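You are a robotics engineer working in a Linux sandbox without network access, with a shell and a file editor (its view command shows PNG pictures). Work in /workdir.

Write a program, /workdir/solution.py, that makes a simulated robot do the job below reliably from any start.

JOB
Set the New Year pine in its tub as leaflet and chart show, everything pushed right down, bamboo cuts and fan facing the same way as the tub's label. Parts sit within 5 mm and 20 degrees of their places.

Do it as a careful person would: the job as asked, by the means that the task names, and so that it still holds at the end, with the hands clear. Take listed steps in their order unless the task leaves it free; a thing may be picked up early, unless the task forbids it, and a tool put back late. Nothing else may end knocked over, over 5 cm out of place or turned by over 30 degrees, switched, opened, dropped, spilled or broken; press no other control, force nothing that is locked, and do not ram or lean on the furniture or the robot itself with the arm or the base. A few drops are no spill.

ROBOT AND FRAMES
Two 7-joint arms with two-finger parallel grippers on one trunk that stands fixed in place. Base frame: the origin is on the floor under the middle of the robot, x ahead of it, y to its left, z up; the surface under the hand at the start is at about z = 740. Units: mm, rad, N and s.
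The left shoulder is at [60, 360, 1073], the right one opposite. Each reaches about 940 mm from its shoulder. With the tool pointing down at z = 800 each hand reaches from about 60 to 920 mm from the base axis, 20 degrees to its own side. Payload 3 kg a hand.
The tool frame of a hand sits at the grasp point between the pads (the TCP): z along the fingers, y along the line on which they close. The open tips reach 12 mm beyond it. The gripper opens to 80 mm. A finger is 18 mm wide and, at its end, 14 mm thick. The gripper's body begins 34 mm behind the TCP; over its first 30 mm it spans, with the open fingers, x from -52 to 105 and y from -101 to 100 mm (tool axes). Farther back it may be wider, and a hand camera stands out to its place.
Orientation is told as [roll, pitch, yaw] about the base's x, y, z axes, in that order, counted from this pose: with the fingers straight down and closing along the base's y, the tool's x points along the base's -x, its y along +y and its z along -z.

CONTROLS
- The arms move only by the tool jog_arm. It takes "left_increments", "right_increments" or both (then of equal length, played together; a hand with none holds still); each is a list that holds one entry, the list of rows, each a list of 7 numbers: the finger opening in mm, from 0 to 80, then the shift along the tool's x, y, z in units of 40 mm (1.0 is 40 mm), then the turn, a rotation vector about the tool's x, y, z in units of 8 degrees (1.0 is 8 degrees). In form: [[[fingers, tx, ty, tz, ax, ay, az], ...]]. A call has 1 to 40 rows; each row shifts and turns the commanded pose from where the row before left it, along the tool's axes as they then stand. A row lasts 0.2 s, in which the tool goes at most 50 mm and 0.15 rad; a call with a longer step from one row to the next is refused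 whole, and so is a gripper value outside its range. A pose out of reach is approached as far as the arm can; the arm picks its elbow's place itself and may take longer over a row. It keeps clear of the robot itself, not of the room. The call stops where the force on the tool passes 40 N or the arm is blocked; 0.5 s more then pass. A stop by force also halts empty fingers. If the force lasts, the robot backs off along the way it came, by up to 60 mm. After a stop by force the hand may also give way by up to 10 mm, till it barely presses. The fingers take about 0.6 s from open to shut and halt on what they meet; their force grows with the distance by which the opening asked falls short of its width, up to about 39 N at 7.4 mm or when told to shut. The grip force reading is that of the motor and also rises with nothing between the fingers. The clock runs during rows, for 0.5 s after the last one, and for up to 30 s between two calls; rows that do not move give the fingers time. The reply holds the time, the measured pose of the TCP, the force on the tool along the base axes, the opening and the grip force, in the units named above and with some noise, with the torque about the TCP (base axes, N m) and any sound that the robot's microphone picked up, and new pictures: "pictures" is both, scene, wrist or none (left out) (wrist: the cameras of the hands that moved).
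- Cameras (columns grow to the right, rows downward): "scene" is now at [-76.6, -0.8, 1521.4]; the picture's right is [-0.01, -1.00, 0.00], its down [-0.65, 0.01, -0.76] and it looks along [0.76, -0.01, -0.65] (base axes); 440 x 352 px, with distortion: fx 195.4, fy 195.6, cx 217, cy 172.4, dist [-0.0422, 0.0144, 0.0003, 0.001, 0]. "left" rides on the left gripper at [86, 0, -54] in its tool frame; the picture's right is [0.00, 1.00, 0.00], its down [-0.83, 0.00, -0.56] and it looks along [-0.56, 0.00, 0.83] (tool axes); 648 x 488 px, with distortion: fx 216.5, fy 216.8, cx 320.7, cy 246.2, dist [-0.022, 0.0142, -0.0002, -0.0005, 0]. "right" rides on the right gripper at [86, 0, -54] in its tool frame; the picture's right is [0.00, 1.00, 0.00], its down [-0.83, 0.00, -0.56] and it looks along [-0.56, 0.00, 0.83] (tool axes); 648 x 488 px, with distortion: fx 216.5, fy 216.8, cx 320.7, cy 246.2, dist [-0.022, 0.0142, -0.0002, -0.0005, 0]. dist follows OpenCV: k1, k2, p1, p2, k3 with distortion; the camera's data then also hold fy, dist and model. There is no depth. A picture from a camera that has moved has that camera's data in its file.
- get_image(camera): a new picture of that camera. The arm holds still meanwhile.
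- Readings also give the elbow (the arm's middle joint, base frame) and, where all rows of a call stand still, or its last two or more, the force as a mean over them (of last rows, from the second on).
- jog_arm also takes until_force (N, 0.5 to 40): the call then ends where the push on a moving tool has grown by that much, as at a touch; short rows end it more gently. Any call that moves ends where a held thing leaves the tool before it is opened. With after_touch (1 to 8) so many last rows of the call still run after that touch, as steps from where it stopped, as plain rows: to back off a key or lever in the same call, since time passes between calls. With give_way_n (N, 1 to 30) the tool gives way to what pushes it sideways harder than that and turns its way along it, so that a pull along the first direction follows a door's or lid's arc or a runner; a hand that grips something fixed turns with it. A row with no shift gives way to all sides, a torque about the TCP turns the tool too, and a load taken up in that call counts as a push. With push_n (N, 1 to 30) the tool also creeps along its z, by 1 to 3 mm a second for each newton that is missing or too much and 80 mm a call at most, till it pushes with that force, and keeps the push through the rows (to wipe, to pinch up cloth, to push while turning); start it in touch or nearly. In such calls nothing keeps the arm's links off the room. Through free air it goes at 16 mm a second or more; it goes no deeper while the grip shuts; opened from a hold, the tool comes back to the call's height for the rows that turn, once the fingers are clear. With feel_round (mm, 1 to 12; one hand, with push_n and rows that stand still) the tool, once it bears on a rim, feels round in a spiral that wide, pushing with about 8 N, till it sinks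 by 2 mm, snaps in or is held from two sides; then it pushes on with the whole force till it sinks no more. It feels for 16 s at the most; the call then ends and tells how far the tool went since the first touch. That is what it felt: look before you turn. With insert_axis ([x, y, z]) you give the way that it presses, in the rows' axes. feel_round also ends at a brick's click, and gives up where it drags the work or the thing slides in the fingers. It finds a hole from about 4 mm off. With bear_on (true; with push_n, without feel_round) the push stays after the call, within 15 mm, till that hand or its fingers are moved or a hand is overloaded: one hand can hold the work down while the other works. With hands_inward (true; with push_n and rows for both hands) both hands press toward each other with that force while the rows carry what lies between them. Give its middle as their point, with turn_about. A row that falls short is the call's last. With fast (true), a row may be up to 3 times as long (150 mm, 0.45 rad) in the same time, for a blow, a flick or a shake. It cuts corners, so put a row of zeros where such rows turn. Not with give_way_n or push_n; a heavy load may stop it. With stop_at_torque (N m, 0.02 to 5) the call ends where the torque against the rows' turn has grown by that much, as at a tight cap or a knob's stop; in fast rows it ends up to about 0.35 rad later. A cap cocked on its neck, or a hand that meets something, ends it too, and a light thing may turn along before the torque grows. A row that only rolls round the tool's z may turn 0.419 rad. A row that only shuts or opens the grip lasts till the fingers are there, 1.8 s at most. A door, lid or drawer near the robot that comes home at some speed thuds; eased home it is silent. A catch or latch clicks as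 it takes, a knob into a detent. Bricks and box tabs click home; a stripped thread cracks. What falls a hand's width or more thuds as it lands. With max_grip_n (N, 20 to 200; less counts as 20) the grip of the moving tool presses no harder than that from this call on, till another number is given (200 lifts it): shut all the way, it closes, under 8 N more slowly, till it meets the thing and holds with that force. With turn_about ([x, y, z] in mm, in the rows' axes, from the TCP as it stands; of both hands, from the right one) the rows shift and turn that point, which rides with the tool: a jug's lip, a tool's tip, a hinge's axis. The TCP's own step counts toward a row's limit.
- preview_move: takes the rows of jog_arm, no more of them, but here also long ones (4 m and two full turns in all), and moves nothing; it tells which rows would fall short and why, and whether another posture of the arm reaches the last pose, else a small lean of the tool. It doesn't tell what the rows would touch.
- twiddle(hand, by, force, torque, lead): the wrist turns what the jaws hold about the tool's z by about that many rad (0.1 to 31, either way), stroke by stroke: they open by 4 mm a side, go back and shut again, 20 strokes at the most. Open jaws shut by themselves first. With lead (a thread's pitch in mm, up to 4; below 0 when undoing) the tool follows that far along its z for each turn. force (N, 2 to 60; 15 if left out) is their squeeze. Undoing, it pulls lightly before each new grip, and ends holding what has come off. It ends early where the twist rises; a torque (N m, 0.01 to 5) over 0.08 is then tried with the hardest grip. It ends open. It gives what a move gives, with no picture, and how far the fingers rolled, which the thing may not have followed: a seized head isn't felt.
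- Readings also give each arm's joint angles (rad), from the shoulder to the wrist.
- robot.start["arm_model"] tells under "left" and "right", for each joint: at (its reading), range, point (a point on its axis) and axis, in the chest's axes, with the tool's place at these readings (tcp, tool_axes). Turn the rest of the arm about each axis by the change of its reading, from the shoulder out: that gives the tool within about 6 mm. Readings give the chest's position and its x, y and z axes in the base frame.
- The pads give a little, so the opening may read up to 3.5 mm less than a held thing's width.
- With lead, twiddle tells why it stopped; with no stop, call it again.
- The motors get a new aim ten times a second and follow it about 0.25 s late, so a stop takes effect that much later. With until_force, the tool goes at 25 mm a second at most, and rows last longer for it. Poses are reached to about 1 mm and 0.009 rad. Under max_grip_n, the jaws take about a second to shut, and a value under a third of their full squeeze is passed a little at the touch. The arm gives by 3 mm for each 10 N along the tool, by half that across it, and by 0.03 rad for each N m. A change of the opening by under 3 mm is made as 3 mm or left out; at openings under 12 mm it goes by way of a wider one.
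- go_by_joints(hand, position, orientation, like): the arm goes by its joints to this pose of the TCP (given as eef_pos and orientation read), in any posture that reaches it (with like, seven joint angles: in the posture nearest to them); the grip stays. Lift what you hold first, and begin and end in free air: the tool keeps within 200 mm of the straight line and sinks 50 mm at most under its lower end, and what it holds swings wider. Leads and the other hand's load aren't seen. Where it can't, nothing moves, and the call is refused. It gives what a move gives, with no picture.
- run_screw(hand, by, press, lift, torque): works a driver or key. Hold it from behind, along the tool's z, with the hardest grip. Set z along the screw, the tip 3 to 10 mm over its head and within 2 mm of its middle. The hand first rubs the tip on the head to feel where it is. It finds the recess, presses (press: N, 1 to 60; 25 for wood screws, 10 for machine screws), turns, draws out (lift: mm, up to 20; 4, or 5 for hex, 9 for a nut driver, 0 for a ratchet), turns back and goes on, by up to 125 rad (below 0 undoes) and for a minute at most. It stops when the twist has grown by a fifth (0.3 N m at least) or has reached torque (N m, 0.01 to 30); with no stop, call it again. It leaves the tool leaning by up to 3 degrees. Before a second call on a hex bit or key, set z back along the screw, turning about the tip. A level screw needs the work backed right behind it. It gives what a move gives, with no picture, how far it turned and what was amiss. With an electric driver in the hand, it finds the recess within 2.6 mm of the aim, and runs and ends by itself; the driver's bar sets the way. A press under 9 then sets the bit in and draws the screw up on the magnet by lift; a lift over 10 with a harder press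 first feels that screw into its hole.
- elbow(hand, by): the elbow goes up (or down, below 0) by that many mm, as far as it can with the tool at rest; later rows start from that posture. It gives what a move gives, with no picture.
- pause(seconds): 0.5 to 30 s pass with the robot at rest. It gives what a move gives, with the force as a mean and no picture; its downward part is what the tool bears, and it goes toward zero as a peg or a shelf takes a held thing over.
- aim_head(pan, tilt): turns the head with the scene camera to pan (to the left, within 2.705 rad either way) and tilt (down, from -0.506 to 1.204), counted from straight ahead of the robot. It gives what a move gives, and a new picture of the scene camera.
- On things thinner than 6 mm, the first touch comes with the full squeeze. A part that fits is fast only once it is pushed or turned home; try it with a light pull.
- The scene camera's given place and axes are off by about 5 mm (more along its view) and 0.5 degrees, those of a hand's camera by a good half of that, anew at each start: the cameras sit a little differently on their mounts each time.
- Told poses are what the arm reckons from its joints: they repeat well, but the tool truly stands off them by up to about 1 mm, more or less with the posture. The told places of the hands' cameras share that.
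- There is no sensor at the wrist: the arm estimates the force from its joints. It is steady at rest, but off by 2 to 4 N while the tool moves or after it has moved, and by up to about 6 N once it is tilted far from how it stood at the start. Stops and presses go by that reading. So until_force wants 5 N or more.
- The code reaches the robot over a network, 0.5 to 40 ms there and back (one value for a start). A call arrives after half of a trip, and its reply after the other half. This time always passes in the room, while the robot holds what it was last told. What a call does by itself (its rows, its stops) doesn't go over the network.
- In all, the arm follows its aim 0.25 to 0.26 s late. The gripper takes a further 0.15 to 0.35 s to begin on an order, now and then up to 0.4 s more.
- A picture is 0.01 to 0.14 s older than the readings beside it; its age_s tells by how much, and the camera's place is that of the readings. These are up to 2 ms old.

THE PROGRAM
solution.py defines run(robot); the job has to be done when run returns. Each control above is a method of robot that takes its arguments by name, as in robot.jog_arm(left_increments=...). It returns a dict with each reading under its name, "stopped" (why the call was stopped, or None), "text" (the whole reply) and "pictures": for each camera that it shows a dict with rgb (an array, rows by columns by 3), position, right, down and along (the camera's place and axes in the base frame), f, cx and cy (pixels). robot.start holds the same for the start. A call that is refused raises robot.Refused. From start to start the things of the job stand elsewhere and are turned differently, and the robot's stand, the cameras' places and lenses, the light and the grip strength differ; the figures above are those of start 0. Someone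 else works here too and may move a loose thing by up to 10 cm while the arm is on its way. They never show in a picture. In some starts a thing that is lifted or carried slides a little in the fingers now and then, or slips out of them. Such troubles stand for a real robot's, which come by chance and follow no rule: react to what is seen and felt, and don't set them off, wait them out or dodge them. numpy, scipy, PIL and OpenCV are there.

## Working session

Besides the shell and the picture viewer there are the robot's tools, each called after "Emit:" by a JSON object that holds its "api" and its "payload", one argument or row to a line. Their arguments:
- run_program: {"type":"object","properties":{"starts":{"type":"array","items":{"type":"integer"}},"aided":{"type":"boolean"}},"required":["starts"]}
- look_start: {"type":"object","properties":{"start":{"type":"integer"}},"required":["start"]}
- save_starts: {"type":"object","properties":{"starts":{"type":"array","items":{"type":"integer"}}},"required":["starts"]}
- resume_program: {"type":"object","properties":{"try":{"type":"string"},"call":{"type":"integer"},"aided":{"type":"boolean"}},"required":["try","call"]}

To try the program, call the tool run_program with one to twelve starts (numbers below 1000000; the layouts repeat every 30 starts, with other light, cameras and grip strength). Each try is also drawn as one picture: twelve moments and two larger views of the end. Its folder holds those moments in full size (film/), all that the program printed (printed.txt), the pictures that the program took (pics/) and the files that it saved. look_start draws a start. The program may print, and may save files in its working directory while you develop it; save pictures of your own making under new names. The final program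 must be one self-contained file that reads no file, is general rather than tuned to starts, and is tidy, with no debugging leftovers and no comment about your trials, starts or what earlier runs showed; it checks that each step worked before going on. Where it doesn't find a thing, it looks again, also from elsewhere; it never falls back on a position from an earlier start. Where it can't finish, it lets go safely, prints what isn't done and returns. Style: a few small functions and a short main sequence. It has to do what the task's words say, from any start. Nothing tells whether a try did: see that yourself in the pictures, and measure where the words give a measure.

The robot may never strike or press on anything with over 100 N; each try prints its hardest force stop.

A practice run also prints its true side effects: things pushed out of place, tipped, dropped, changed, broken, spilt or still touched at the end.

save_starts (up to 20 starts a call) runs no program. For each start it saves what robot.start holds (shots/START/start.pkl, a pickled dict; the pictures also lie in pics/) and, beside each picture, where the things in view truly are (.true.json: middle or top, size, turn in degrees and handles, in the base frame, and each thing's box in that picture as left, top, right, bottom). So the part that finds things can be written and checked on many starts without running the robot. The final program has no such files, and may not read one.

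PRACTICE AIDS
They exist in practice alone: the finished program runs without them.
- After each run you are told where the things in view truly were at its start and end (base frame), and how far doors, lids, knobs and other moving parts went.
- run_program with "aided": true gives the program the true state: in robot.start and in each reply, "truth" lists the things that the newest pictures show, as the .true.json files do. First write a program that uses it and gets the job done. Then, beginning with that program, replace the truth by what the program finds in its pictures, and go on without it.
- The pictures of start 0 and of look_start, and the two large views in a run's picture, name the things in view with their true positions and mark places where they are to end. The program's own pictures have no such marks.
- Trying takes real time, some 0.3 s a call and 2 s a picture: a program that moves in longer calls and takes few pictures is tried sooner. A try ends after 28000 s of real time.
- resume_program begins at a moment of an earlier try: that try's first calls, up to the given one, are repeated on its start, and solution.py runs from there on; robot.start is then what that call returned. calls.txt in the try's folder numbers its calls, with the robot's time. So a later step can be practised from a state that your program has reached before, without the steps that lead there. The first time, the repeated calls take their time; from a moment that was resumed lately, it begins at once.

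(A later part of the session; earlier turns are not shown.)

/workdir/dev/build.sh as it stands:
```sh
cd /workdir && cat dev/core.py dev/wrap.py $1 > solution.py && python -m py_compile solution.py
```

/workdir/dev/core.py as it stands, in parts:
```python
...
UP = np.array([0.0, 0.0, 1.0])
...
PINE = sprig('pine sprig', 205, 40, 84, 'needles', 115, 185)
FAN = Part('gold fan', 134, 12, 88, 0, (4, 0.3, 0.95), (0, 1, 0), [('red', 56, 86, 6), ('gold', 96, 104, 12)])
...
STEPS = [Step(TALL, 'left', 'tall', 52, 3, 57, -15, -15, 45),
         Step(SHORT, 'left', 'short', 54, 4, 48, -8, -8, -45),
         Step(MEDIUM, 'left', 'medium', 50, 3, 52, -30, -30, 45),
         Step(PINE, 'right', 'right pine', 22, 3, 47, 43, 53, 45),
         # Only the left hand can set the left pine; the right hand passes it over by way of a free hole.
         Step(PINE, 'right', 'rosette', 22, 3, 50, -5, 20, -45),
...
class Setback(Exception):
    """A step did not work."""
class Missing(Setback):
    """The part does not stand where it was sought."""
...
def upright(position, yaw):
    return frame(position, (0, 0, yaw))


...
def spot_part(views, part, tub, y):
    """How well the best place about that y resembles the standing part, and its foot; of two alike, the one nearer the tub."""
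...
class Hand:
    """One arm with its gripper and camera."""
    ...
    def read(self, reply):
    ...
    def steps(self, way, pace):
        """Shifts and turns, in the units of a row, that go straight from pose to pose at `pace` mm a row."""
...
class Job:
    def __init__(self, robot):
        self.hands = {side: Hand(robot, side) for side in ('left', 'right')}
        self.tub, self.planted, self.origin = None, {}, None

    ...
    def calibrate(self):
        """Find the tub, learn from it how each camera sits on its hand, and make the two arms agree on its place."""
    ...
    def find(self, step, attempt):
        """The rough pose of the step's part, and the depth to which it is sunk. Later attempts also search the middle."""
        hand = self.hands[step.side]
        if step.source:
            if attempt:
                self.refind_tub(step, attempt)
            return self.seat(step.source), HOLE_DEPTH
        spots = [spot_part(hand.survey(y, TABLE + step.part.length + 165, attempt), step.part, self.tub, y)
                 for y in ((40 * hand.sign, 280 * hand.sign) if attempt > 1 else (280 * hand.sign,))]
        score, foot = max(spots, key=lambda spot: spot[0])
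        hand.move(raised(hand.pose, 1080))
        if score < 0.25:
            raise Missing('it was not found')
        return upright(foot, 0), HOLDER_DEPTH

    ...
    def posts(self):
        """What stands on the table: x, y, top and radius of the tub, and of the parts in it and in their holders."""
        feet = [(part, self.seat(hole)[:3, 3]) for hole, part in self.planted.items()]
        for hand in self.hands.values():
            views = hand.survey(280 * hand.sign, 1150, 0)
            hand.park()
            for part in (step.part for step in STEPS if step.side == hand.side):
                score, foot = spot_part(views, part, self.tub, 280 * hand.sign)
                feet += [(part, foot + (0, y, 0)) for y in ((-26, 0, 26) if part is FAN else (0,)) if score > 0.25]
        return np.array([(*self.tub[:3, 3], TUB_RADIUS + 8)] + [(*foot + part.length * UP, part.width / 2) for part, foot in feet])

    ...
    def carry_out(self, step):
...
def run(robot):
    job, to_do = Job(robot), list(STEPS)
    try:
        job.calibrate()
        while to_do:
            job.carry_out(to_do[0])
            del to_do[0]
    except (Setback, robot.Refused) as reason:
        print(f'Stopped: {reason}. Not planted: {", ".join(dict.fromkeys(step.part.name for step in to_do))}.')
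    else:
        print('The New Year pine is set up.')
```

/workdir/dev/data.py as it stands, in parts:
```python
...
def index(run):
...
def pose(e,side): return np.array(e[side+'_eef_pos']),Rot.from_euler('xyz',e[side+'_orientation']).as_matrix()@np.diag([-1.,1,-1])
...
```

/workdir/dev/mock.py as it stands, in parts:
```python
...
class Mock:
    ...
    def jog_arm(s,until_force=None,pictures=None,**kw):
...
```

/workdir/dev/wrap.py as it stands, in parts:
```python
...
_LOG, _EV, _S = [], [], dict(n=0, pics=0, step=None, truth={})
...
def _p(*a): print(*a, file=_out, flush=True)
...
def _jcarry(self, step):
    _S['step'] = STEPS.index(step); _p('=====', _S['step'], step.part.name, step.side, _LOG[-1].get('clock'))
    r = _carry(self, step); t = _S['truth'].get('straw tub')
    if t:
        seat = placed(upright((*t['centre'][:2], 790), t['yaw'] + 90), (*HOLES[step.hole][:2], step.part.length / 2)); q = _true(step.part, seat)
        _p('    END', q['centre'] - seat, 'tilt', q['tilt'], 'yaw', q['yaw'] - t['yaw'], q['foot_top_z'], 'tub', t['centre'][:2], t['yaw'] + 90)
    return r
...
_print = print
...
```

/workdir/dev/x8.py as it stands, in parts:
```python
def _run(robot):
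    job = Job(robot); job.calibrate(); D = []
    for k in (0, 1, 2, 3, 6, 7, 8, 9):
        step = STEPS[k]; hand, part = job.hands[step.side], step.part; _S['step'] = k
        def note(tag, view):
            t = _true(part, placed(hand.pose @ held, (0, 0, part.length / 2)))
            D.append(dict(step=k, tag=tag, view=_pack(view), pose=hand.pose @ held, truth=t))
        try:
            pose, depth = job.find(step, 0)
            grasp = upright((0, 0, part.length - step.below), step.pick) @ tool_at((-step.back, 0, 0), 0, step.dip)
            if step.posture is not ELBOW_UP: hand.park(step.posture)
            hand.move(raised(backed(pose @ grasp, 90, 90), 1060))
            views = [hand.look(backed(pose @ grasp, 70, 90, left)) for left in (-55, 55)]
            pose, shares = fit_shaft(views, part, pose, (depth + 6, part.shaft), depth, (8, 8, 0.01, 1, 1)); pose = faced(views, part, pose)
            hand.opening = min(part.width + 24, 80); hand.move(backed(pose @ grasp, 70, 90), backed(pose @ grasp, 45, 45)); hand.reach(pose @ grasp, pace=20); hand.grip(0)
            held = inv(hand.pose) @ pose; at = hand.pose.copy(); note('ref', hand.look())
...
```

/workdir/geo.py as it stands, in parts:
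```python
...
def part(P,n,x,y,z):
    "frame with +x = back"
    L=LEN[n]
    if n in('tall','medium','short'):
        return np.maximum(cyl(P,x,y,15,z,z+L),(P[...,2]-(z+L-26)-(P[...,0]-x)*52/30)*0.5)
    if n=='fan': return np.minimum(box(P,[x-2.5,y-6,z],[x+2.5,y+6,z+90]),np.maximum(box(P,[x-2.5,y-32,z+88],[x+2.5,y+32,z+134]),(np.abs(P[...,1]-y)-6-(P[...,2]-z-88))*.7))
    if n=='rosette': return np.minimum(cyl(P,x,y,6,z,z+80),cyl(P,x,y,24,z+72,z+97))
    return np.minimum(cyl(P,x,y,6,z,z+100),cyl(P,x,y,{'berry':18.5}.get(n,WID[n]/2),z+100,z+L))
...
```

Emit:
{"api": "run_program", "payload": {
  "starts": [137,157,74,43],
  "aided": true
}}

```text
start 137: the program ran to its end; ended at 719 s after 462 calls; force stops 0; side effects: none; picture: runs/034_start137/film.png
truly, at the start (base frame, mm): straw tub middle [766.0, -25.0, 790.0], turned -63.0 degrees; tall bamboo middle [770.0, 360.0, 898.0], turned -90.0 degrees; medium bamboo middle [770.0, 200.0, 873.0], turned -90.0 degrees; short bamboo middle [770.0, 280.0, 850.0], turned -90.0 degrees; pine sprig middle [772.0, -198.0, 851.0], turned -90.0 degrees; pine sprig middle [770.0, -358.0, 851.0], turned -90.0 degrees; gold fan middle [629.0, 220.0, 815.0], turned -90.0 degrees; plum blossom sprig middle [770.0, -280.0, 839.0], turned -90.0 degrees; red berry sprig middle [630.0, -220.0, 829.0], turned -90.0 degrees; purple rosette middle [630.0, -320.0, 796.0], turned -90.0 degrees
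truly, at the end (base frame, mm): straw tub middle [766.0, -25.0, 790.0], turned -63.0 degrees; tall bamboo middle [807.0, -3.0, 940.0], turned -63.0 degrees; medium bamboo middle [768.0, -2.0, 915.0], turned -64.0 degrees; short bamboo middle [786.0, -36.0, 892.0], turned -63.0 degrees; pine sprig middle [812.0, -67.0, 892.0], turned -53.0 degrees; pine sprig middle [757.0, 36.0, 892.0], turned -69.0 degrees; gold fan middle [751.0, -31.0, 857.0], turned -63.0 degrees; plum blossom sprig middle [717.0, 11.0, 882.0], turned -56.0 degrees; red berry sprig middle [764.0, -83.0, 871.0], turned -54.0 degrees; purple rosette middle [717.0, -51.0, 838.0], turned -71.0 degrees
The medium bamboo needs another try: it slipped out of the fingers.
The New Year pine is set up.

start 157: the program ran to its end; ended at 733 s after 472 calls; force stops 0; side effects: none; picture: runs/034_start157/film.png
truly, at the start (base frame, mm): straw tub middle [695.0, -21.0, 790.0], turned -98.0 degrees; tall bamboo middle [770.0, 360.0, 898.0], turned -90.0 degrees; medium bamboo middle [770.0, 200.0, 873.0], turned -90.0 degrees; short bamboo middle [770.0, 280.0, 850.0], turned -90.0 degrees; pine sprig middle [772.0, -199.0, 851.0], turned -90.0 degrees; pine sprig middle [770.0, -358.0, 851.0], turned -90.0 degrees; gold fan middle [629.0, 220.0, 815.0], turned -90.0 degrees; plum blossom sprig middle [770.0, -280.0, 839.0], turned -90.0 degrees; red berry sprig middle [630.0, -220.0, 829.0], turned -90.0 degrees; purple rosette middle [630.0, -320.0, 796.0], turned -90.0 degrees
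truly, at the end (base frame, mm): straw tub middle [695.0, -21.0, 790.0], turned -98.0 degrees; tall bamboo middle [741.0, -27.0, 940.0], turned -101.0 degrees; medium bamboo middle [709.0, -5.0, 915.0], turned -96.0 degrees; short bamboo middle [704.0, -41.0, 892.0], turned -98.0 degrees; pine sprig middle [709.0, -81.0, 893.0], turned -88.0 degrees; pine sprig middle [724.0, 32.0, 893.0], turned -110.0 degrees; gold fan middle [678.0, -19.0, 857.0], turned -97.0 degrees; plum blossom sprig middle [674.0, 33.0, 881.0], turned -90.0 degrees; red berry sprig middle [660.0, -69.0, 871.0], turned -89.0 degrees; purple rosette middle [638.0, -14.0, 838.0], turned -106.0 degrees
The pine sprig needs another try: it slipped out of the fingers.
The New Year pine is set up.

start 74: the program ran to its end; ended at 479 s after 338 calls; force stops 0; side effects: none; picture: runs/034_start74/film.png
truly, at the start (base frame, mm): straw tub middle [703.0, -1.0, 790.0], turned -85.0 degrees; tall bamboo middle [770.0, 360.0, 898.0], turned -90.0 degrees; medium bamboo middle [770.0, 200.0, 873.0], turned -90.0 degrees; short bamboo middle [770.0, 280.0, 850.0], turned -90.0 degrees; pine sprig middle [772.0, -199.0, 851.0], turned -90.0 degrees; pine sprig middle [770.0, -358.0, 851.0], turned -90.0 degrees; gold fan middle [629.0, 220.0, 815.0], turned -90.0 degrees; plum blossom sprig middle [770.0, -280.0, 839.0], turned -90.0 degrees; red berry sprig middle [630.0, -220.0, 829.0], turned -90.0 degrees; purple rosette middle [630.0, -320.0, 796.0], turned -90.0 degrees
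truly, at the end (base frame, mm): straw tub middle [703.0, -1.0, 790.0], turned -85.0 degrees; tall bamboo middle [743.0, 302.0, 800.0], turned 112.0 degrees; medium bamboo middle [770.0, 200.0, 873.0], turned -90.0 degrees; short bamboo middle [770.0, 280.0, 850.0], turned -102.0 degrees; pine sprig middle [772.0, -199.0, 851.0], turned -90.0 degrees; pine sprig middle [770.0, -358.0, 851.0], turned -90.0 degrees; gold fan middle [629.0, 220.0, 815.0], turned -90.0 degrees; plum blossom sprig middle [770.0, -280.0, 839.0], turned -90.0 degrees; red berry sprig middle [630.0, -220.0, 829.0], turned -90.0 degrees; purple rosette middle [630.0, -320.0, 796.0], turned -90.0 degrees
The tall bamboo needs another try: it slipped out of the fingers.
The tall bamboo needs another try: there is no room to grip it where it lies.
The tall bamboo needs another try: there is no room to grip it where it lies.
The tall bamboo needs another try: there is no room to grip it where it lies.
The tall bamboo needs another try: there is no room to grip it where it lies.
The tall bamboo needs another try: there is no room to grip it where it lies.
Stopped: no try with the tall bamboo worked. Not planted: tall bamboo, short bamboo, medium bamboo, pine sprig, gold fan, purple rosette, red berry sprig, plum blossom sprig.

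start 43: the program ran to its end; ended at 658 s after 437 calls; force stops 0; side effects: none; picture: runs/034_start43/film.png
truly, at the start (base frame, mm): straw tub middle [717.0, -18.0, 790.0], turned -101.0 degrees; tall bamboo middle [770.0, 360.0, 898.0], turned -90.0 degrees; medium bamboo middle [770.0, 200.0, 873.0], turned -90.0 degrees; short bamboo middle [770.0, 280.0, 850.0], turned -90.0 degrees; pine sprig middle [772.0, -199.0, 851.0], turned -90.0 degrees; pine sprig middle [770.0, -358.0, 851.0], turned -90.0 degrees; gold fan middle [629.0, 220.0, 815.0], turned -90.0 degrees; plum blossom sprig middle [770.0, -280.0, 839.0], turned -90.0 degrees; red berry sprig middle [630.0, -220.0, 829.0], turned -90.0 degrees; purple rosette middle [630.0, -320.0, 796.0], turned -90.0 degrees
truly, at the end (base frame, mm): straw tub middle [717.0, -18.0, 790.0], turned -101.0 degrees; tall bamboo middle [763.0, -26.0, 940.0], turned -102.0 degrees; medium bamboo middle [733.0, -1.0, 915.0], turned -100.0 degrees; short bamboo middle [725.0, -39.0, 892.0], turned -103.0 degrees; pine sprig middle [726.0, -79.0, 892.0], turned -91.0 degrees; pine sprig middle [748.0, 35.0, 892.0], turned -110.0 degrees; gold fan middle [701.0, -14.0, 857.0], turned -101.0 degrees; plum blossom sprig middle [701.0, 40.0, 882.0], turned -98.0 degrees; red berry sprig middle [679.0, -63.0, 871.0], turned -93.0 degrees; purple rosette middle [663.0, -8.0, 838.0], turned -111.0 degrees
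The New Year pine is set up.
```

```bash
cd /workdir; grep -n -B3 -A45 '!!!' runs/034_start157/dev.txt | cut -c1-220 | head -90; echo; grep -A22 -m1 '!!!' runs/034_start137/dev.txt | cut -c1-220
```

```text
120-    248 fit_shaft foot [639.71 -14.71 791.06] lean [0.03 0.12] yaw -8.1 | mid-true [ 0.76 -0.49  1.56] tilt 0 yaw 17.0 [0.81 1.  ] 
121-    252 hold at [637.4 -13.4 973.6] gap 38.5 on part [ -2.51   0.57 182.54] 
122-    253 STOP stopped in row 4 (left hand): the held thing left the tool; the commanded pose is now the  [2.2, -0.3, 1.0]
123:!!! The pine sprig needs another try: it slipped out of the fingers.
124-    270 resemblance 0.66 
125-    270 resemblance 0.78 
126-    270 resemblance 0.56 
127-    270 resemblance 0.73 
128-    270 resemblance 0.73 
129-    270 spot_tub [ 1.   -1.    1.06  2.  ] (2.6s)
130-    270 refind_tub REFIND 
131-    277 fit_shaft foot [640.4  -14.2  791.06] lean [0.16 0.14] yaw -6.0 | mid-true [-1.31  0.06  0.56] tilt 2 yaw 8.0 [0.84 1.  ] 
132-    281 hold at [638.1 -11.9 974.5] gap 38.5 on part [ -2.99   1.54 183.44] 
133-    283 pull_out slide 0 
134-    283 pick foot off [ 0.43 -1.18 -0.43] lean [-0.02  0.33] gap 38.5 
135-    289 fit_shaft foot [543.03 149.66 770.05] lean [13.75 -0.03] yaw 25.6 | mid-true [-2.38 -0.4   0.56] tilt 15 yaw 38.0 [1. 1.] 
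136-    289 fit_shaft foot [543.06 149.66 769.79] lean [13.67 -0.03] yaw 25.6 | mid-true [-2.48 -0.4   0.33] tilt 15 yaw 38.0 [1. 1.] 
137-    289 fit_shaft foot [537.07 149.65 745.75] lean [13.56 -0.01] yaw 25.6 | mid-true [ -8.68  -0.37 -23.67] tilt 15 yaw 38.0 [0.48 0.55] 
138-    290 measure foot off [-1.19 -0.97 -0.4 ] lean [0.79 0.23] gap 38.2 
139-    292 presence 0.59 
140-    294 fit_tub [0.28 0.35 1.06 1.66] [0.48] 4 holes 
141-    294 fit_tub [ 1.68 -0.64  1.06  1.66] [1.] 1 holes 
142-    295 free [ 0.2  -0.52 70.08] [0.02 0.01] [-0.2, 0.8, 2.2]
143-    296 free [-0.24  0.01 56.98] [0.02 0.01] [0.8, 0.1, 3.2]
144-    297 free [-0.19  0.32 57.48] [0.02 0.01] [0.7, 0.4, 3.0]
145-    298 free [ 0.56 -0.49 35.18] [0.02 0.01] [1.0, -0.4, 1.3]
146-    299 touch [ 0.45 -0.09 -0.53] [ 0.04 -0.09] [3.1, 0.2, 0.8]
147-    304 presence 0.77 
148-    END [ 0.98 -2.64  0.5 ] tilt 2 yaw -12.0 [789.0, 996.0] tub [695.0, -21.0] -8.0
149-===== 6 gold fan left 477.2
150-    312 resemblance 0.52 
151-    312 spot_part [627.   220.   749.06] 
152-    320 fit_shaft foot [629.41 219.91 749.06] lean [-0.55  0.02] yaw 0.0 | mid-true [-0.23 -0.06  1.06] tilt 1 yaw 0.0 [1.   0.98] 
153-    320 fit_leaf 0.5 
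154-    324 hold at [622.8 221.2 822.6] gap 11.2 on part [-5.9   1.31 73.6 ] 
155-    326 pull_out slide 0 
156-    326 pick foot off [-0.03 -1.14  0.41] lean [-0.05 -0.13] gap 11.2 
157-    332 fit_shaft foot [546.27 150.51 768.22] lean [13.93  0.34] yaw 0.1 | mid-true [ 0.56 -0.1   0.21] tilt 14 yaw 0.0 [0.91 0.88] 
158-    332 fit_shaft foot [542.23 150.4  752.4 ] lean [14.03  0.36] yaw 0.1 | mid-true [ -3.36  -0.19 -15.64] tilt 14 yaw 0.0 [0.73 0.73] 
159-    332 fit_shaft foot [540.17 150.34 744.17] lean [14.01  0.35] yaw 0.1 | mid-true [ -5.45  -0.25 -23.87] tilt 14 yaw 0.0 [0.58 0.7 ] 
160-    333 measure foot off [ 1.17 -0.37 -0.03] lean [-0.84  0.31] gap 11.2 
161-    335 presence 0.59 
162-    337 fit_tub [-0.68  0.74  1.06  1.3 ] [0.84] 4 holes 
163-    337 fit_tub [-0.91  0.48  1.06  1.3 ] [1.] 1 holes 
164-    338 free [-0.09 -0.06 70.41] [ 0.04 -0.06] [1.7, 0.0, 0.1]
165-    339 free [-0.03 -0.56 57.21] [ 0.04 -0.06] [2.0, -0.8, 1.3]
166-    340 free [ 0.14 -0.33 57.41] [ 0.04 -0.06] [1.9, -0.8, 1.3]
167-    341 free [ 1.28 -0.2  35.41] [0.04 0.35] [0.9, -1.9, 0.0]
168-    342 touch [ 1.55  0.09 -0.49] [0.04 0.31] [4.1, -0.7, 2.0]
--
233-    465 touch [-0.3  -0.64  0.36] [-0.11  0.09] [0.0, -0.1, 0.7]
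234-    470 presence 0.57 
235-    END [-0.51 -1.39 -0.5 ] tilt 0 yaw 8.0 [790.0, 973.0] tub [695.0, -21.0] -8.0
236:!!! The New Year pine is set up.

!!! The medium bamboo needs another try: it slipped out of the fingers.
    131 SHORT left [ 0.65 -2.92 -1.61] [ 735.85  226.92 1039.81] [0.103, 0.267, 0.122, 2.016, 0.674, 0.286, -0.949]
    142 resemblance 0.78 
    142 spot_part [774.   199.   748.42] 
    148 fit_shaft foot [770.58 200.01 748.42] lean [-0.31  0.17] yaw 0.0 | mid-true [-0.09  0.38  0.42] tilt 0 yaw 24.0 [0.9 0.8] 
    148 fit_cut [586.  26.  -3.] 
    152 hold at [766.6 200.6 946.8] gap 28.8 on part [ -2.61   1.29 198.4 ] 
    154 pull_out slide 0 
    154 pick foot off [ 0.66 -0.33  1.61] lean [-0.22  0.15] gap 28.8 
    160 fit_shaft foot [543.26 150.06 770.56] lean [8.51 0.15] yaw 30.2 | mid-true [-0.18  0.39  1.17] tilt 8 yaw 28.0 [0.76 1.  ] 
    160 fit_shaft foot [543.27 150.09 770.39] lean [8.48 0.13] yaw 30.2 | mid-true [-0.23  0.37  1.01] tilt 8 yaw 28.0 [0.76 1.  ] 
    160 fit_shaft foot [543.27 150.1  770.21] lean [8.46 0.12] yaw 30.2 | mid-true [-0.27  0.36  0.84] tilt 8 yaw 28.0 [0.76 1.  ] 
    161 measure foot off [-0.88 -0.3   2.14] lean [0.33 0.22] gap 28.8 
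    163 presence 0.66 
    165 fit_tub [-0.08  1.26  0.42  0.29] [0.82] 7 holes 
    165 fit_tub [-0.19  1.2   0.42  0.29] [1.] 1 holes 
    166 free [ 2.24 -0.21 70.76] [-0.39  0.12] [-0.4, 1.9, 1.2]
    167 free [-0.86 -0.36 56.63] [ 0.1  -0.06] [-0.2, 3.3, 1.2]
    168 free [-1.34 -0.7  57.63] [0.32 0.33] [0.5, 3.3, 0.5]
    169 free [ 0.01 -0.2  36.42] [ 0.2  -0.11] [-0.9, 3.0, 1.4]
    170 touch [ 2.03 -0.68  0.65] [-0.36 -0.05] [0.4, 1.6, 2.8]
    175 presence 0.76 
    END [-0.29  1.07  0.  ] tilt 0 yaw -1.0 [790.0, 1040.0] tub [766.0, -25.0] 27.0
```

```bash
cd /workdir && cut -c1-260 runs/034_start74/dev.txt | head -60
```

```text
    10 spot_tub [-5. -3.  0.  1.] 
    21 spot_tub [-5. -1.  0. -2.] 
    21 fit_tub [-0.74 -0.7   0.08  0.12] [0.98 1.   1.   1.  ] [0.95 0.09 3.92] 
    32 spot_tub [-3.   1.   0.  -3.5] 
    32 fit_tub [ 0.06 -0.83 -0.54 -0.09] [1. 1. 1. 1.] [-2.33  1.3  -0.31] 
===== 0 tall bamboo left 52.2
    38 resemblance 0.78 
    38 spot_part [768.   358.   748.08] 
    44 fit_shaft foot [770.53 359.11 748.08] lean [-0.42  0.03] yaw 0.0 | mid-true [-0.57 -0.82  0.07] tilt 0 yaw 0.0 [0.83 0.79] 
    44 fit_cut [567.   0.  -3.] 
    48 hold at [765.2 359.9 995.7] gap 29.0 on part [ -3.51   0.67 247.65] 
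    50 pull_out slide 0 
    50 pick foot off [ 1.11 -0.22  0.35] lean [-0.13  0.11] gap 29.0 
    51 STOP stopped in row 10 (left hand): the held thing left the tool; the commanded pose is now the [-1.3, -1.2, 1.0]
    51 SOUND heard: thud
!!! The tall bamboo needs another try: it slipped out of the fingers.
    64 resemblance 0.28 
    64 spot_part [675.   289.   748.08] 
    70 fit_shaft foot [673.37 289.61 748.11] lean [-1.9  -1.48] yaw -0.0 | mid-true [-133.62  -47.27   97.98] tilt 90 yaw 28.0 [0.17 0.18] 
    78 resemblance 0.29 
    78 spot_part [669.   265.   748.08] 
    78 resemblance 0.77 
    78 spot_part [771.   280.   748.08] 
    78 resemblance 0.79 
    78 spot_part [768.   199.   748.08] 
    78 resemblance 0.05 
    78 spot_part [606.   100.   748.08] 
    78 resemblance 0.27 
    78 spot_part [627.   223.   748.08] 
    86 resemblance 0.59 
    86 spot_part [ 774.   -199.    748.08] 
    86 resemblance 0.59 
    86 spot_part [ 774.   -199.    748.08] 
    86 resemblance 0.46 
    86 spot_part [ 624.   -319.    748.08] 
    86 resemblance 0.58 
    86 spot_part [ 630.   -220.    748.08] 
    86 resemblance 0.48 
    86 spot_part [ 771.   -283.    748.08] 
    86 posts [[702.0, -2.0, 840.0, 90.0], [669.0, 265.0, 1048.0, 15.0], [771.0, 280.0, 953.0, 15.0], [768.0, 199.0, 998.0, 15.0], [627.0, 197.0, 882.0, 6.0], [627.0, 223.0, 882.0, 6.0], [627.0, 249.0, 882.0, 6.0], [774.0, -199.0, 953.0, 20.0], [774.0, -199.0, 
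    98 resemblance 0.22 
    98 spot_fallen foot [979.4  411.81 761.69] lean [-51.27 -23.84] yaw -155.1 | mid-true [ 43.18  16.4  -14.04] tilt 90 yaw 28.0 score 0.39 (2.3s)
    98 fit_cut [1016.  162.   67.] 
    98 fit_cut [ 316. -113.  -70.] 
    98 fit_ends foot [919.45 383.93 772.53] lean [-51.27 -23.84] yaw -155.1 | mid-true [-16.78 -11.47  -3.2 ] tilt 90 yaw 28.0 roll 162 
!!! The tall bamboo needs another try: there is no room to grip it where it lies.
    111 resemblance 0.31 
    111 spot_part [678.   247.   748.08] 
    117 resemblance 0.26 
    117 spot_part [681.   277.   748.08] 
    123 fit_shaft foot [679.35 256.34 748.09] lean [ 0.24 -1.62] yaw 0.0 | mid-true [-122.02  -80.91   98.03] tilt 90 yaw 28.0 [0.12 0.05] 
    131 resemblance 0.28 
    131 spot_part [666.   268.   748.08] 
    131 resemblance 0.76 
    131 spot_part [768.   280.   748.08] 
    131 resemblance 0.78 
    131 spot_part [768.   199.   748.08] 
    131 resemblance 0.05 
    131 spot_part [606.   100.   748.08] 
    131 resemblance 0.26 
```

View /workdir/runs/034_start74/film.png

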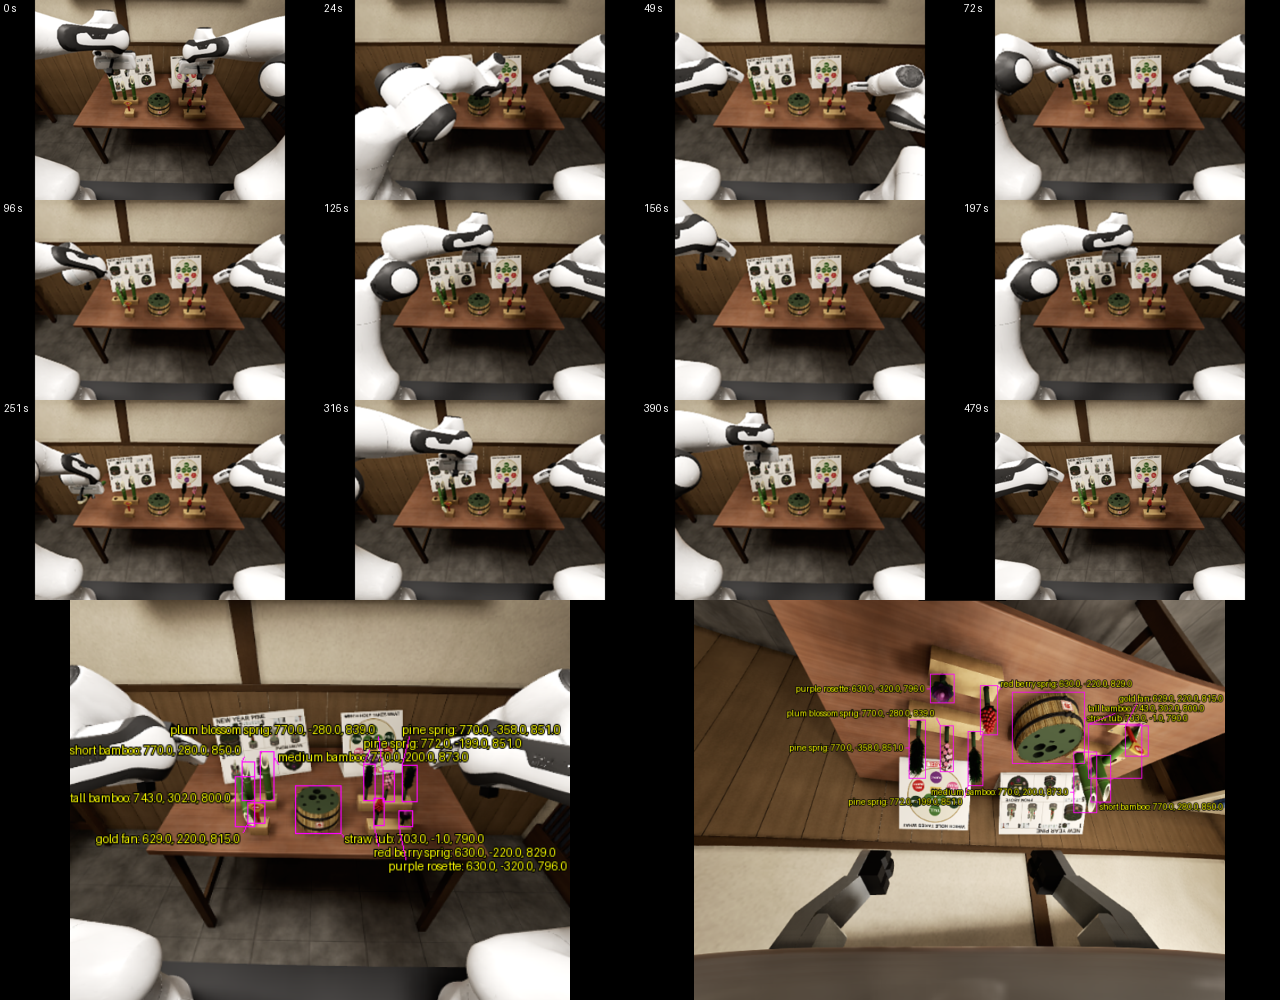

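```bash
cd /workdir && python - <<'E'
import glob,re,collections,numpy as np
S=collections.defaultdict(list)
for f in glob.glob('runs/03[1-4]_*/dev.txt')+glob.glob('runs/027_*/dev.txt'):
    L=open(f).read().split('\n')
    for i,l in enumerate(L):
        if l.startswith('====='):
            k=l.split()[1]
            if i+1<len(L) and 'resemblance' in L[i+1] and k!='5': S[k].append(float(L[i+1].split()[2]))
for k in sorted(S): print(k,len(S[k]),np.sort(S[k])[:5],np.median(S[k]))
E
cat > dev/x10.py <<'E'

# ---- practice only: let go of some parts on the way, and let the program recover
_rng = np.random.default_rng()
_DROPS = {int(_rng.integers(3)), 3 + int(_rng.integers(3)), *_rng.choice([7, 8, 9], 2)}
_jog9 = Hand.jog
def _dropjog(self, steps, **k):
    if self.held is not None and _S.get('left_rows') is not None and (self.pose @ self.held)[2, 3] > 765:
        if _S['left_rows'] < len(steps) or 'until_force' in k:
            n = min(_S['left_rows'], len(steps) - 1); _S['left_rows'] = None; _S.pop('way', None)
            rows = [[0 if j < n else 80, *map(float, s)] for j, s in enumerate(steps[:n + 4])][-40:]
            self.opening, self.held = 80, None
            self.read(self.robot.jog_arm(**{self.side + '_increments': [rows]}))
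            _p('    DROP at', self.pose[:3, 3]); raise Setback('practice drop')
        _S['left_rows'] -= len(steps)
    return _jog9(self, steps, **k)
Hand.jog = _dropjog
_plant9 = Job.plant
def _plant(self, step, attempt):
    if attempt > 2: raise KeyError()
    return _plant9(self, step, attempt)
Job.plant = _plant
def _carry9(self, step):
    k = STEPS.index(step)
    if k == 5 and 'rosette' not in self.planted: return
    _S['left_rows'] = int(_rng.integers(2, 50)) if k in _DROPS else None
    try: _jcarry(self, step)
    except KeyError:
        self.planted.pop(step.source, None)
        _p('    GAVE UP', [(t['centre'], t['tilt'], t['yaw']) for t in (_S['pines'] if step.part is PINE else [_S['truth'][step.part.name]])])
Job.carry_out = _carry9
def print(*a, **k): _print(*(('!!!', *a) if 'file' not in k else a), file=_out, flush=True)
E
```

```text
0 39 [0.72 0.73 0.76 0.77 0.77] 0.81
1 36 [0.76 0.77 0.79 0.8  0.8 ] 0.835
2 36 [0.71 0.73 0.76 0.77 0.77] 0.79
3 36 [0.49 0.52 0.53 0.54 0.55] 0.61
4 36 [0.27 0.48 0.53 0.53 0.55] 0.62
6 35 [0.41 0.42 0.42 0.43 0.43] 0.5
7 35 [0.4  0.4  0.41 0.42 0.43] 0.47
8 35 [0.52 0.53 0.53 0.53 0.54] 0.56
9 34 [0.41 0.41 0.42 0.42 0.44] 0.475
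```

```bash
cd /workdir && python - <<'E'
s=open('dev/core.py').read()
s=s.replace("self.tub, self.planted, self.origin = None, {}, None","self.to_do, self.tub, self.planted, self.origin = list(STEPS), None, {}, None")
s=s.replace("        if score < 0.25:\n            raise Missing('it was not found')\n        return upright(foot","        if score < 0.32:\n            raise Missing('it was not found')\n        return upright(foot")
s=s.replace("""            for part in (step.part for step in STEPS if step.side == hand.side):
                score, foot = spot_part(views, part, self.tub, 280 * hand.sign)
                feet += [(part, foot + (0, y, 0)) for y in ((-26, 0, 26) if part is FAN else (0,)) if score > 0.25]
""","""            for part in (step.part for step in self.to_do[1:] if step.side == hand.side and not step.source):
                _, foot = spot_part(views, part, self.tub, 280 * hand.sign)
                feet += [(part, foot + (0, y, 0)) for y in ((-26, 0, 26) if part is FAN else (0,))]
""")
s=s.replace("""    job, to_do = Job(robot), list(STEPS)
    try:
        job.calibrate()
        while to_do:
            job.carry_out(to_do[0])
            del to_do[0]
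""","""    job = Job(robot)
    try:
        job.calibrate()
        while job.to_do:
            job.carry_out(job.to_do[0])
            del job.to_do[0]
""").replace("for step in to_do))","for step in job.to_do))")
open('dev/core.py','w').write(s)
E
sh dev/build.sh dev/x10.py && echo ok
```

```text
ok
```

Emit:
{"api": "run_program", "payload": {
  "starts": [188,189,190,191,192,193],
  "aided": true
}}

```text
start 188: the program ran to its end; ended at 1212 s after 788 calls; force stops 1, the hardest at 40 N; side effects: none; picture: runs/035_start188/film.png
truly, at the start (base frame, mm): straw tub middle [736.0, -19.0, 790.0], turned -123.0 degrees; tall bamboo middle [770.0, 360.0, 898.0], turned -90.0 degrees; medium bamboo middle [770.0, 200.0, 873.0], turned -90.0 degrees; short bamboo middle [770.0, 280.0, 850.0], turned -90.0 degrees; pine sprig middle [772.0, -199.0, 851.0], turned -90.0 degrees; pine sprig middle [770.0, -358.0, 851.0], turned -90.0 degrees; gold fan middle [629.0, 220.0, 815.0], turned -90.0 degrees; plum blossom sprig middle [770.0, -280.0, 839.0], turned -90.0 degrees; red berry sprig middle [630.0, -220.0, 829.0], turned -90.0 degrees; purple rosette middle [630.0, -320.0, 796.0], turned -90.0 degrees
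truly, at the end (base frame, mm): straw tub middle [736.0, -19.0, 790.0], turned -123.0 degrees; tall bamboo middle [774.0, -43.0, 940.0], turned -124.0 degrees; medium bamboo middle [755.0, -9.0, 915.0], turned -130.0 degrees; short bamboo middle [736.0, -40.0, 892.0], turned -125.0 degrees; pine sprig middle [724.0, -79.0, 893.0], turned -113.0 degrees; pine sprig middle [783.0, 20.0, 892.0], turned -102.0 degrees; gold fan middle [722.0, -11.0, 857.0], turned -122.0 degrees; plum blossom sprig middle [740.0, 40.0, 881.0], turned -115.0 degrees; red berry sprig middle [686.0, -47.0, 872.0], turned 98.0 degrees; purple rosette middle [688.0, 13.0, 839.0], turned -137.0 degrees

start 189: the program ran to its end; ended at 731 s after 508 calls; force stops 0; side effects: none; picture: runs/035_start189/film.png
truly, at the start (base frame, mm): straw tub middle [768.0, -19.0, 790.0], turned -60.0 degrees; tall bamboo middle [770.0, 360.0, 898.0], turned -90.0 degrees; medium bamboo middle [770.0, 200.0, 873.0], turned -90.0 degrees; short bamboo middle [770.0, 280.0, 850.0], turned -90.0 degrees; pine sprig middle [772.0, -199.0, 851.0], turned -90.0 degrees; pine sprig middle [770.0, -358.0, 851.0], turned -90.0 degrees; gold fan middle [629.0, 220.0, 815.0], turned -90.0 degrees; plum blossom sprig middle [770.0, -280.0, 839.0], turned -90.0 degrees; red berry sprig middle [630.0, -220.0, 829.0], turned -90.0 degrees; purple rosette middle [630.0, -320.0, 796.0], turned -90.0 degrees
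truly, at the end (base frame, mm): straw tub middle [768.0, -19.0, 790.0], turned -60.0 degrees; tall bamboo middle [807.0, 4.0, 940.0], turned -56.0 degrees; medium bamboo middle [768.0, 3.0, 915.0], turned -62.0 degrees; short bamboo middle [787.0, -29.0, 892.0], turned -61.0 degrees; pine sprig middle [814.0, -61.0, 892.0], turned -51.0 degrees; pine sprig middle [963.0, -18.0, 759.0], turned -93.0 degrees; gold fan middle [754.0, -26.0, 857.0], turned -61.0 degrees; plum blossom sprig middle [770.0, -280.0, 839.0], turned -90.0 degrees; red berry sprig middle [840.0, -119.0, 759.0], turned -83.0 degrees; purple rosette middle [719.0, -46.0, 839.0], turned -68.0 degrees
solution.py:124: RuntimeWarning: invalid value encountered in divide
  return vectors / norm(vectors, axis=-1, keepdims=True)
  r = _umath_linalg.det(a, signature=signature)

start 190: the program ran to its end; ended at 1166 s after 771 calls; force stops 0; side effects: none; picture: runs/035_start190/film.png
truly, at the start (base frame, mm): straw tub middle [770.0, -3.0, 790.0], turned -120.0 degrees; tall bamboo middle [770.0, 360.0, 898.0], turned -90.0 degrees; medium bamboo middle [770.0, 200.0, 873.0], turned -90.0 degrees; short bamboo middle [770.0, 280.0, 850.0], turned -90.0 degrees; pine sprig middle [772.0, -199.0, 851.0], turned -90.0 degrees; pine sprig middle [770.0, -358.0, 851.0], turned -90.0 degrees; gold fan middle [629.0, 220.0, 815.0], turned -90.0 degrees; plum blossom sprig middle [770.0, -280.0, 839.0], turned -90.0 degrees; red berry sprig middle [630.0, -220.0, 829.0], turned -90.0 degrees; purple rosette middle [630.0, -320.0, 796.0], turned -90.0 degrees
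truly, at the end (base frame, mm): straw tub middle [770.0, -3.0, 790.0], turned -120.0 degrees; tall bamboo middle [810.0, -25.0, 940.0], turned -122.0 degrees; medium bamboo middle [790.0, 7.0, 915.0], turned -118.0 degrees; short bamboo middle [552.0, 23.0, 755.0], turned 110.0 degrees; pine sprig middle [757.0, -65.0, 892.0], turned -111.0 degrees; pine sprig middle [817.0, 40.0, 893.0], turned -129.0 degrees; gold fan middle [757.0, 5.0, 857.0], turned -120.0 degrees; plum blossom sprig middle [771.0, 55.0, 881.0], turned -113.0 degrees; red berry sprig middle [720.0, -36.0, 871.0], turned -111.0 degrees; purple rosette middle [721.0, 24.0, 838.0], turned -147.0 degrees
solution.py:124: RuntimeWarning: invalid value encountered in divide
  return vectors / norm(vectors, axis=-1, keepdims=True)
  r = _umath_linalg.det(a, signature=signature)

start 191: the program ran to its end; ended at 1001 s after 681 calls; force stops 0; side effects: kd pine2 on the floor; kd cabbage on the floor; picture: runs/035_start191/film.png
truly, at the start (base frame, mm): straw tub middle [735.0, -50.0, 790.0], turned -75.0 degrees; tall bamboo middle [770.0, 360.0, 898.0], turned -90.0 degrees; medium bamboo middle [770.0, 200.0, 873.0], turned -90.0 degrees; short bamboo middle [770.0, 280.0, 850.0], turned -90.0 degrees; pine sprig middle [772.0, -199.0, 851.0], turned -90.0 degrees; pine sprig middle [770.0, -358.0, 851.0], turned -90.0 degrees; gold fan middle [629.0, 220.0, 815.0], turned -90.0 degrees; plum blossom sprig middle [770.0, -280.0, 839.0], turned -90.0 degrees; red berry sprig middle [630.0, -220.0, 829.0], turned -90.0 degrees; purple rosette middle [630.0, -320.0, 796.0], turned -90.0 degrees
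truly, at the end (base frame, mm): straw tub middle [735.0, -50.0, 790.0], turned -75.0 degrees; tall bamboo middle [779.0, -37.0, 940.0], turned -74.0 degrees; medium bamboo middle [741.0, -28.0, 915.0], turned -70.0 degrees; short bamboo middle [750.0, -65.0, 892.0], turned -77.0 degrees; pine sprig middle [772.0, -99.0, 893.0], turned -65.0 degrees; pine sprig middle [974.0, -299.0, 20.0], turned -118.0 degrees; gold fan middle [719.0, -55.0, 857.0], turned -76.0 degrees; plum blossom sprig middle [677.0, -210.0, 758.0], turned -175.0 degrees; red berry sprig middle [721.0, -108.0, 871.0], turned -68.0 degrees
solution.py:124: RuntimeWarning: invalid value encountered in divide
  return vectors / norm(vectors, axis=-1, keepdims=True)
  r = _umath_linalg.det(a, signature=signature)

start 192: the program ran to its end; ended at 963 s after 636 calls; force stops 0; side effects: kd berry on the floor; picture: runs/035_start192/film.png
truly, at the start (base frame, mm): straw tub middle [760.0, -3.0, 790.0], turned -96.0 degrees; tall bamboo middle [770.0, 360.0, 898.0], turned -90.0 degrees; medium bamboo middle [770.0, 200.0, 873.0], turned -90.0 degrees; short bamboo middle [770.0, 280.0, 850.0], turned -90.0 degrees; pine sprig middle [772.0, -199.0, 851.0], turned -90.0 degrees; pine sprig middle [770.0, -358.0, 851.0], turned -90.0 degrees; gold fan middle [629.0, 220.0, 815.0], turned -90.0 degrees; plum blossom sprig middle [770.0, -280.0, 839.0], turned -90.0 degrees; red berry sprig middle [630.0, -220.0, 829.0], turned -90.0 degrees; purple rosette middle [630.0, -320.0, 796.0], turned -90.0 degrees
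truly, at the end (base frame, mm): straw tub middle [760.0, -3.0, 790.0], turned -96.0 degrees; tall bamboo middle [806.0, -7.0, 940.0], turned -94.0 degrees; medium bamboo middle [775.0, 15.0, 915.0], turned -83.0 degrees; short bamboo middle [770.0, -22.0, 892.0], turned -95.0 degrees; pine sprig middle [773.0, -64.0, 892.0], turned -86.0 degrees; pine sprig middle [785.0, 57.0, 893.0], turned -137.0 degrees; gold fan middle [744.0, -1.0, 857.0], turned -96.0 degrees; plum blossom sprig middle [737.0, 51.0, 881.0], turned -89.0 degrees; purple rosette middle [704.0, 3.0, 838.0], turned -106.0 degrees

start 193: the program ran to its end; ended at 153 s after 104 calls; force stops 0; side effects: none; picture: runs/035_start193/film.png
truly, at the start (base frame, mm): straw tub middle [717.0, -18.0, 790.0], turned -101.0 degrees; tall bamboo middle [770.0, 360.0, 898.0], turned -90.0 degrees; medium bamboo middle [770.0, 200.0, 873.0], turned -90.0 degrees; short bamboo middle [770.0, 280.0, 850.0], turned -90.0 degrees; pine sprig middle [772.0, -198.0, 851.0], turned -90.0 degrees; pine sprig middle [770.0, -358.0, 851.0], turned -90.0 degrees; gold fan middle [629.0, 220.0, 815.0], turned -90.0 degrees; plum blossom sprig middle [770.0, -280.0, 839.0], turned -90.0 degrees; red berry sprig middle [630.0, -220.0, 829.0], turned -90.0 degrees; purple rosette middle [630.0, -320.0, 796.0], turned -90.0 degrees
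truly, at the end (base frame, mm): straw tub middle [717.0, -18.0, 790.0], turned -101.0 degrees; tall bamboo middle [763.0, -26.0, 940.0], turned -120.0 degrees; medium bamboo middle [770.0, 200.0, 873.0], turned -90.0 degrees; short bamboo middle [770.0, 280.0, 850.0], turned -90.0 degrees; pine sprig middle [772.0, -198.0, 851.0], turned -90.0 degrees; pine sprig middle [770.0, -358.0, 851.0], turned -90.0 degrees; gold fan middle [629.0, 220.0, 815.0], turned -90.0 degrees; plum blossom sprig middle [770.0, -280.0, 839.0], turned -90.0 degrees; red berry sprig middle [630.0, -220.0, 829.0], turned -90.0 degrees; purple rosette middle [630.0, -320.0, 796.0], turned -90.0 degrees
solution.py:124: RuntimeWarning: invalid value encountered in divide
  return vectors / norm(vectors, axis=-1, keepdims=True)
  r = _umath_linalg.det(a, signature=signature)
```

```bash
cd /workdir; cat > dev/fs.py <<'E'
"""fetch summary: python dev/fs.py runs/035_*"""
import sys,re
for d in sys.argv[1:]:
    L=open(d+'/dev.txt').read().split('\n'); print('#########',d); on=False; out=[]; head=''
    for l in L:
        if l.startswith('====='): on=False; head=l
        if ('DROP' in l or '!!!' in l) and not on: on=True; out.append(head)
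        if on and re.search('DROP|!!!|END|GAVE|spot_fallen|fit_ends|hold|STOP|REFUSED|SHORT|Error|File|line|fit_tub xx|measure',l) and 'practice drop' not in l:
            l=re.sub(r'\s+',' ',l); l=re.sub(r'(-?\d+\.\d)\d',r'\1',l); l=l.replace('needs another try','').replace('stopped in row','row'); out.append(l[:170])
    print('\n'.join(out))
E
python dev/fs.py runs/035_start18* runs/035_start193
```

```text
######### runs/035_start188
===== 2 medium bamboo left 181.0
 DROP at [ 753.4 -7.4 1044.9]
 174 SHORT left [ 2.3 -0.2 2.6] [ 576.5 -110.1 1130.9] [0.37, 0.58, 0.59, 1.22, -0.28, 1.42, 0.83]
!!! The medium bamboo : it was not found.
!!! The medium bamboo : it was not found.
 GAVE UP [([756.0, -10.0, 915.0], 0, -131.0)]
===== 5 pine sprig left 475.9
 DROP at [ 701.8 91.4 1082.6]
 397 spot_fallen foot [574.5 100.3 761.4] lean [56.9 6.7] yaw 6.7 | mid-true [-2.6 -0.6 1.5] tilt 90 yaw 6.0 score 0.5 (2.1s)
 401 hold at [588.8 101.7 762.7] gap 10.6 on part [-1.2 -0.2 14.3] 
 418 spot_fallen foot [609.3 392.9 759.4] lean [10.6 56.2] yaw 79.3 | mid-true [-1.5 1.5 3.2] tilt 90 yaw 78.0 score 0.7 
 422 hold at [647.1 570. 758.9] gap 38.1 on part [ -2.1 1.1 183.5] 
 429 SHORT right [2.3 1.9 1.1] [ 470. -330. 1120.] [0.5, -0.64, -0.66, 2.51, 0.26, 0.99, -1.32]
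 431 measure foot off [-2.8 -0.0 -0.2] lean [ 0.5 -0.0] gap 38.1 
 END [-0.9 0.4 0.5 ] tilt 0 yaw 21.0 [790.0, 995.0] tub [736.0, -19.0] -33.0
===== 7 purple rosette right 773.4
 DROP at [685.9 10.7 947.9]
!!! The purple rosette : it was not found.
!!! The purple rosette : it was not found.
 GAVE UP [([688.0, 13.0, 839.0], 3, -137.0)]
===== 8 red berry sprig right 943.1
 DROP at [ 605.1 -80.8 1039.9]
 693 spot_fallen foot [ 680.4 -388.2 748.9] lean [-1.6 57.2] yaw 91.7 | mid-true [ 0.0 -1.8 -6.2] tilt 92 yaw -88.0 score 0.3 (1.9s)
 701 hold at [ 680.7 -368.8 754.9] gap 10.9 on part [-5.0 -0.9 19.6] 
 706 STOP row 14 (right hand): the force on the tool passed its limit at 40 N (the readin [-2.3, 0.4, 1.1]
 718 spot_fallen foot [ 597.9 -442.1 765.1 ] lean [ 15.5 -54.9] yaw 105.8 | mid-true [ 0.1 -4.2 -0.2] tilt 92 yaw 105.0 score 0.5 
 722 hold at [ 634.9 -574.5 758.0] gap 33.3 on part [ -1.5 -0.1 141.2] 
 731 measure foot off [ 0.1 -0.6 -1.7] lean [-0.5 0.2] gap 33.3 
 END [1.8 0.3 0.5 ] tilt 2 yaw 221.0 [789.0, 954.0] tub [736.0, -19.0] -33.0
===== 9 plum blossom sprig right 1150.5
!!! The New Year pine is set up.
######### runs/035_start189
===== 0 tall bamboo left 53.7
 DROP at [ 554.7 149.9 1141.5]
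 80 hold at [542. 148.6 996.5] gap 29.4 on part [ -2.8 0.4 248.2] 
 89 measure foot off [-3.1 -0.6 -6.9] lean [0.9 0.3] gap 29.4 
 END [0.1 0. 0. ] tilt 0 yaw 4.0 [790.0, 1090.0] tub [768.0, -19.0] 30.0
===== 4 pine sprig right 344.0
 DROP at [ 706.2 -132.2 1081.2]
!!! The pine sprig : it was not found.
!!! The pine sprig : it was not found.
 GAVE UP [([814.0, -62.0, 892.0], 0, -51.0), ([963.0, -18.0, 759.0], 90, -93.0)]
===== 8 red berry sprig right 639.9
 DROP at [ 555.0 -157.4 1039.0]
 506 spot_fallen foot [ 918.2 -110.2 762.3] lean [-56.8 -7.0] yaw 7.1 | mid-true [-2.6 -1.2 3.0] tilt 92 yaw 7.0 score 0.3 (2.2s)
!!! The red berry sprig : there is no room to grip it where it lies.
!!! f, way, pace)
 File "solution.py", line 418, in steps
 File "scipy/spatial/transform/_rotation.pyx", line 1159, in scipy.spatial.transform._rotation.Rotation.from_matrix
 raise LinAlgError("SVD did not converge")
numpy.linalg.LinAlgError: SVD did not converge
######### runs/035_start193
===== 0 tall bamboo left 54.3
 DROP at [ 759.4 -24.8 1108.2]
!!! The tall bamboo : it was not found.
!!! f, way, pace)
 File "solution.py", line 418, in steps
 File "scipy/spatial/transform/_rotation.pyx", line 1159, in scipy.spatial.transform._rotation.Rotation.from_matrix
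 raise LinAlgError("SVD did not converge")
numpy.linalg.LinAlgError: SVD did not converge
```

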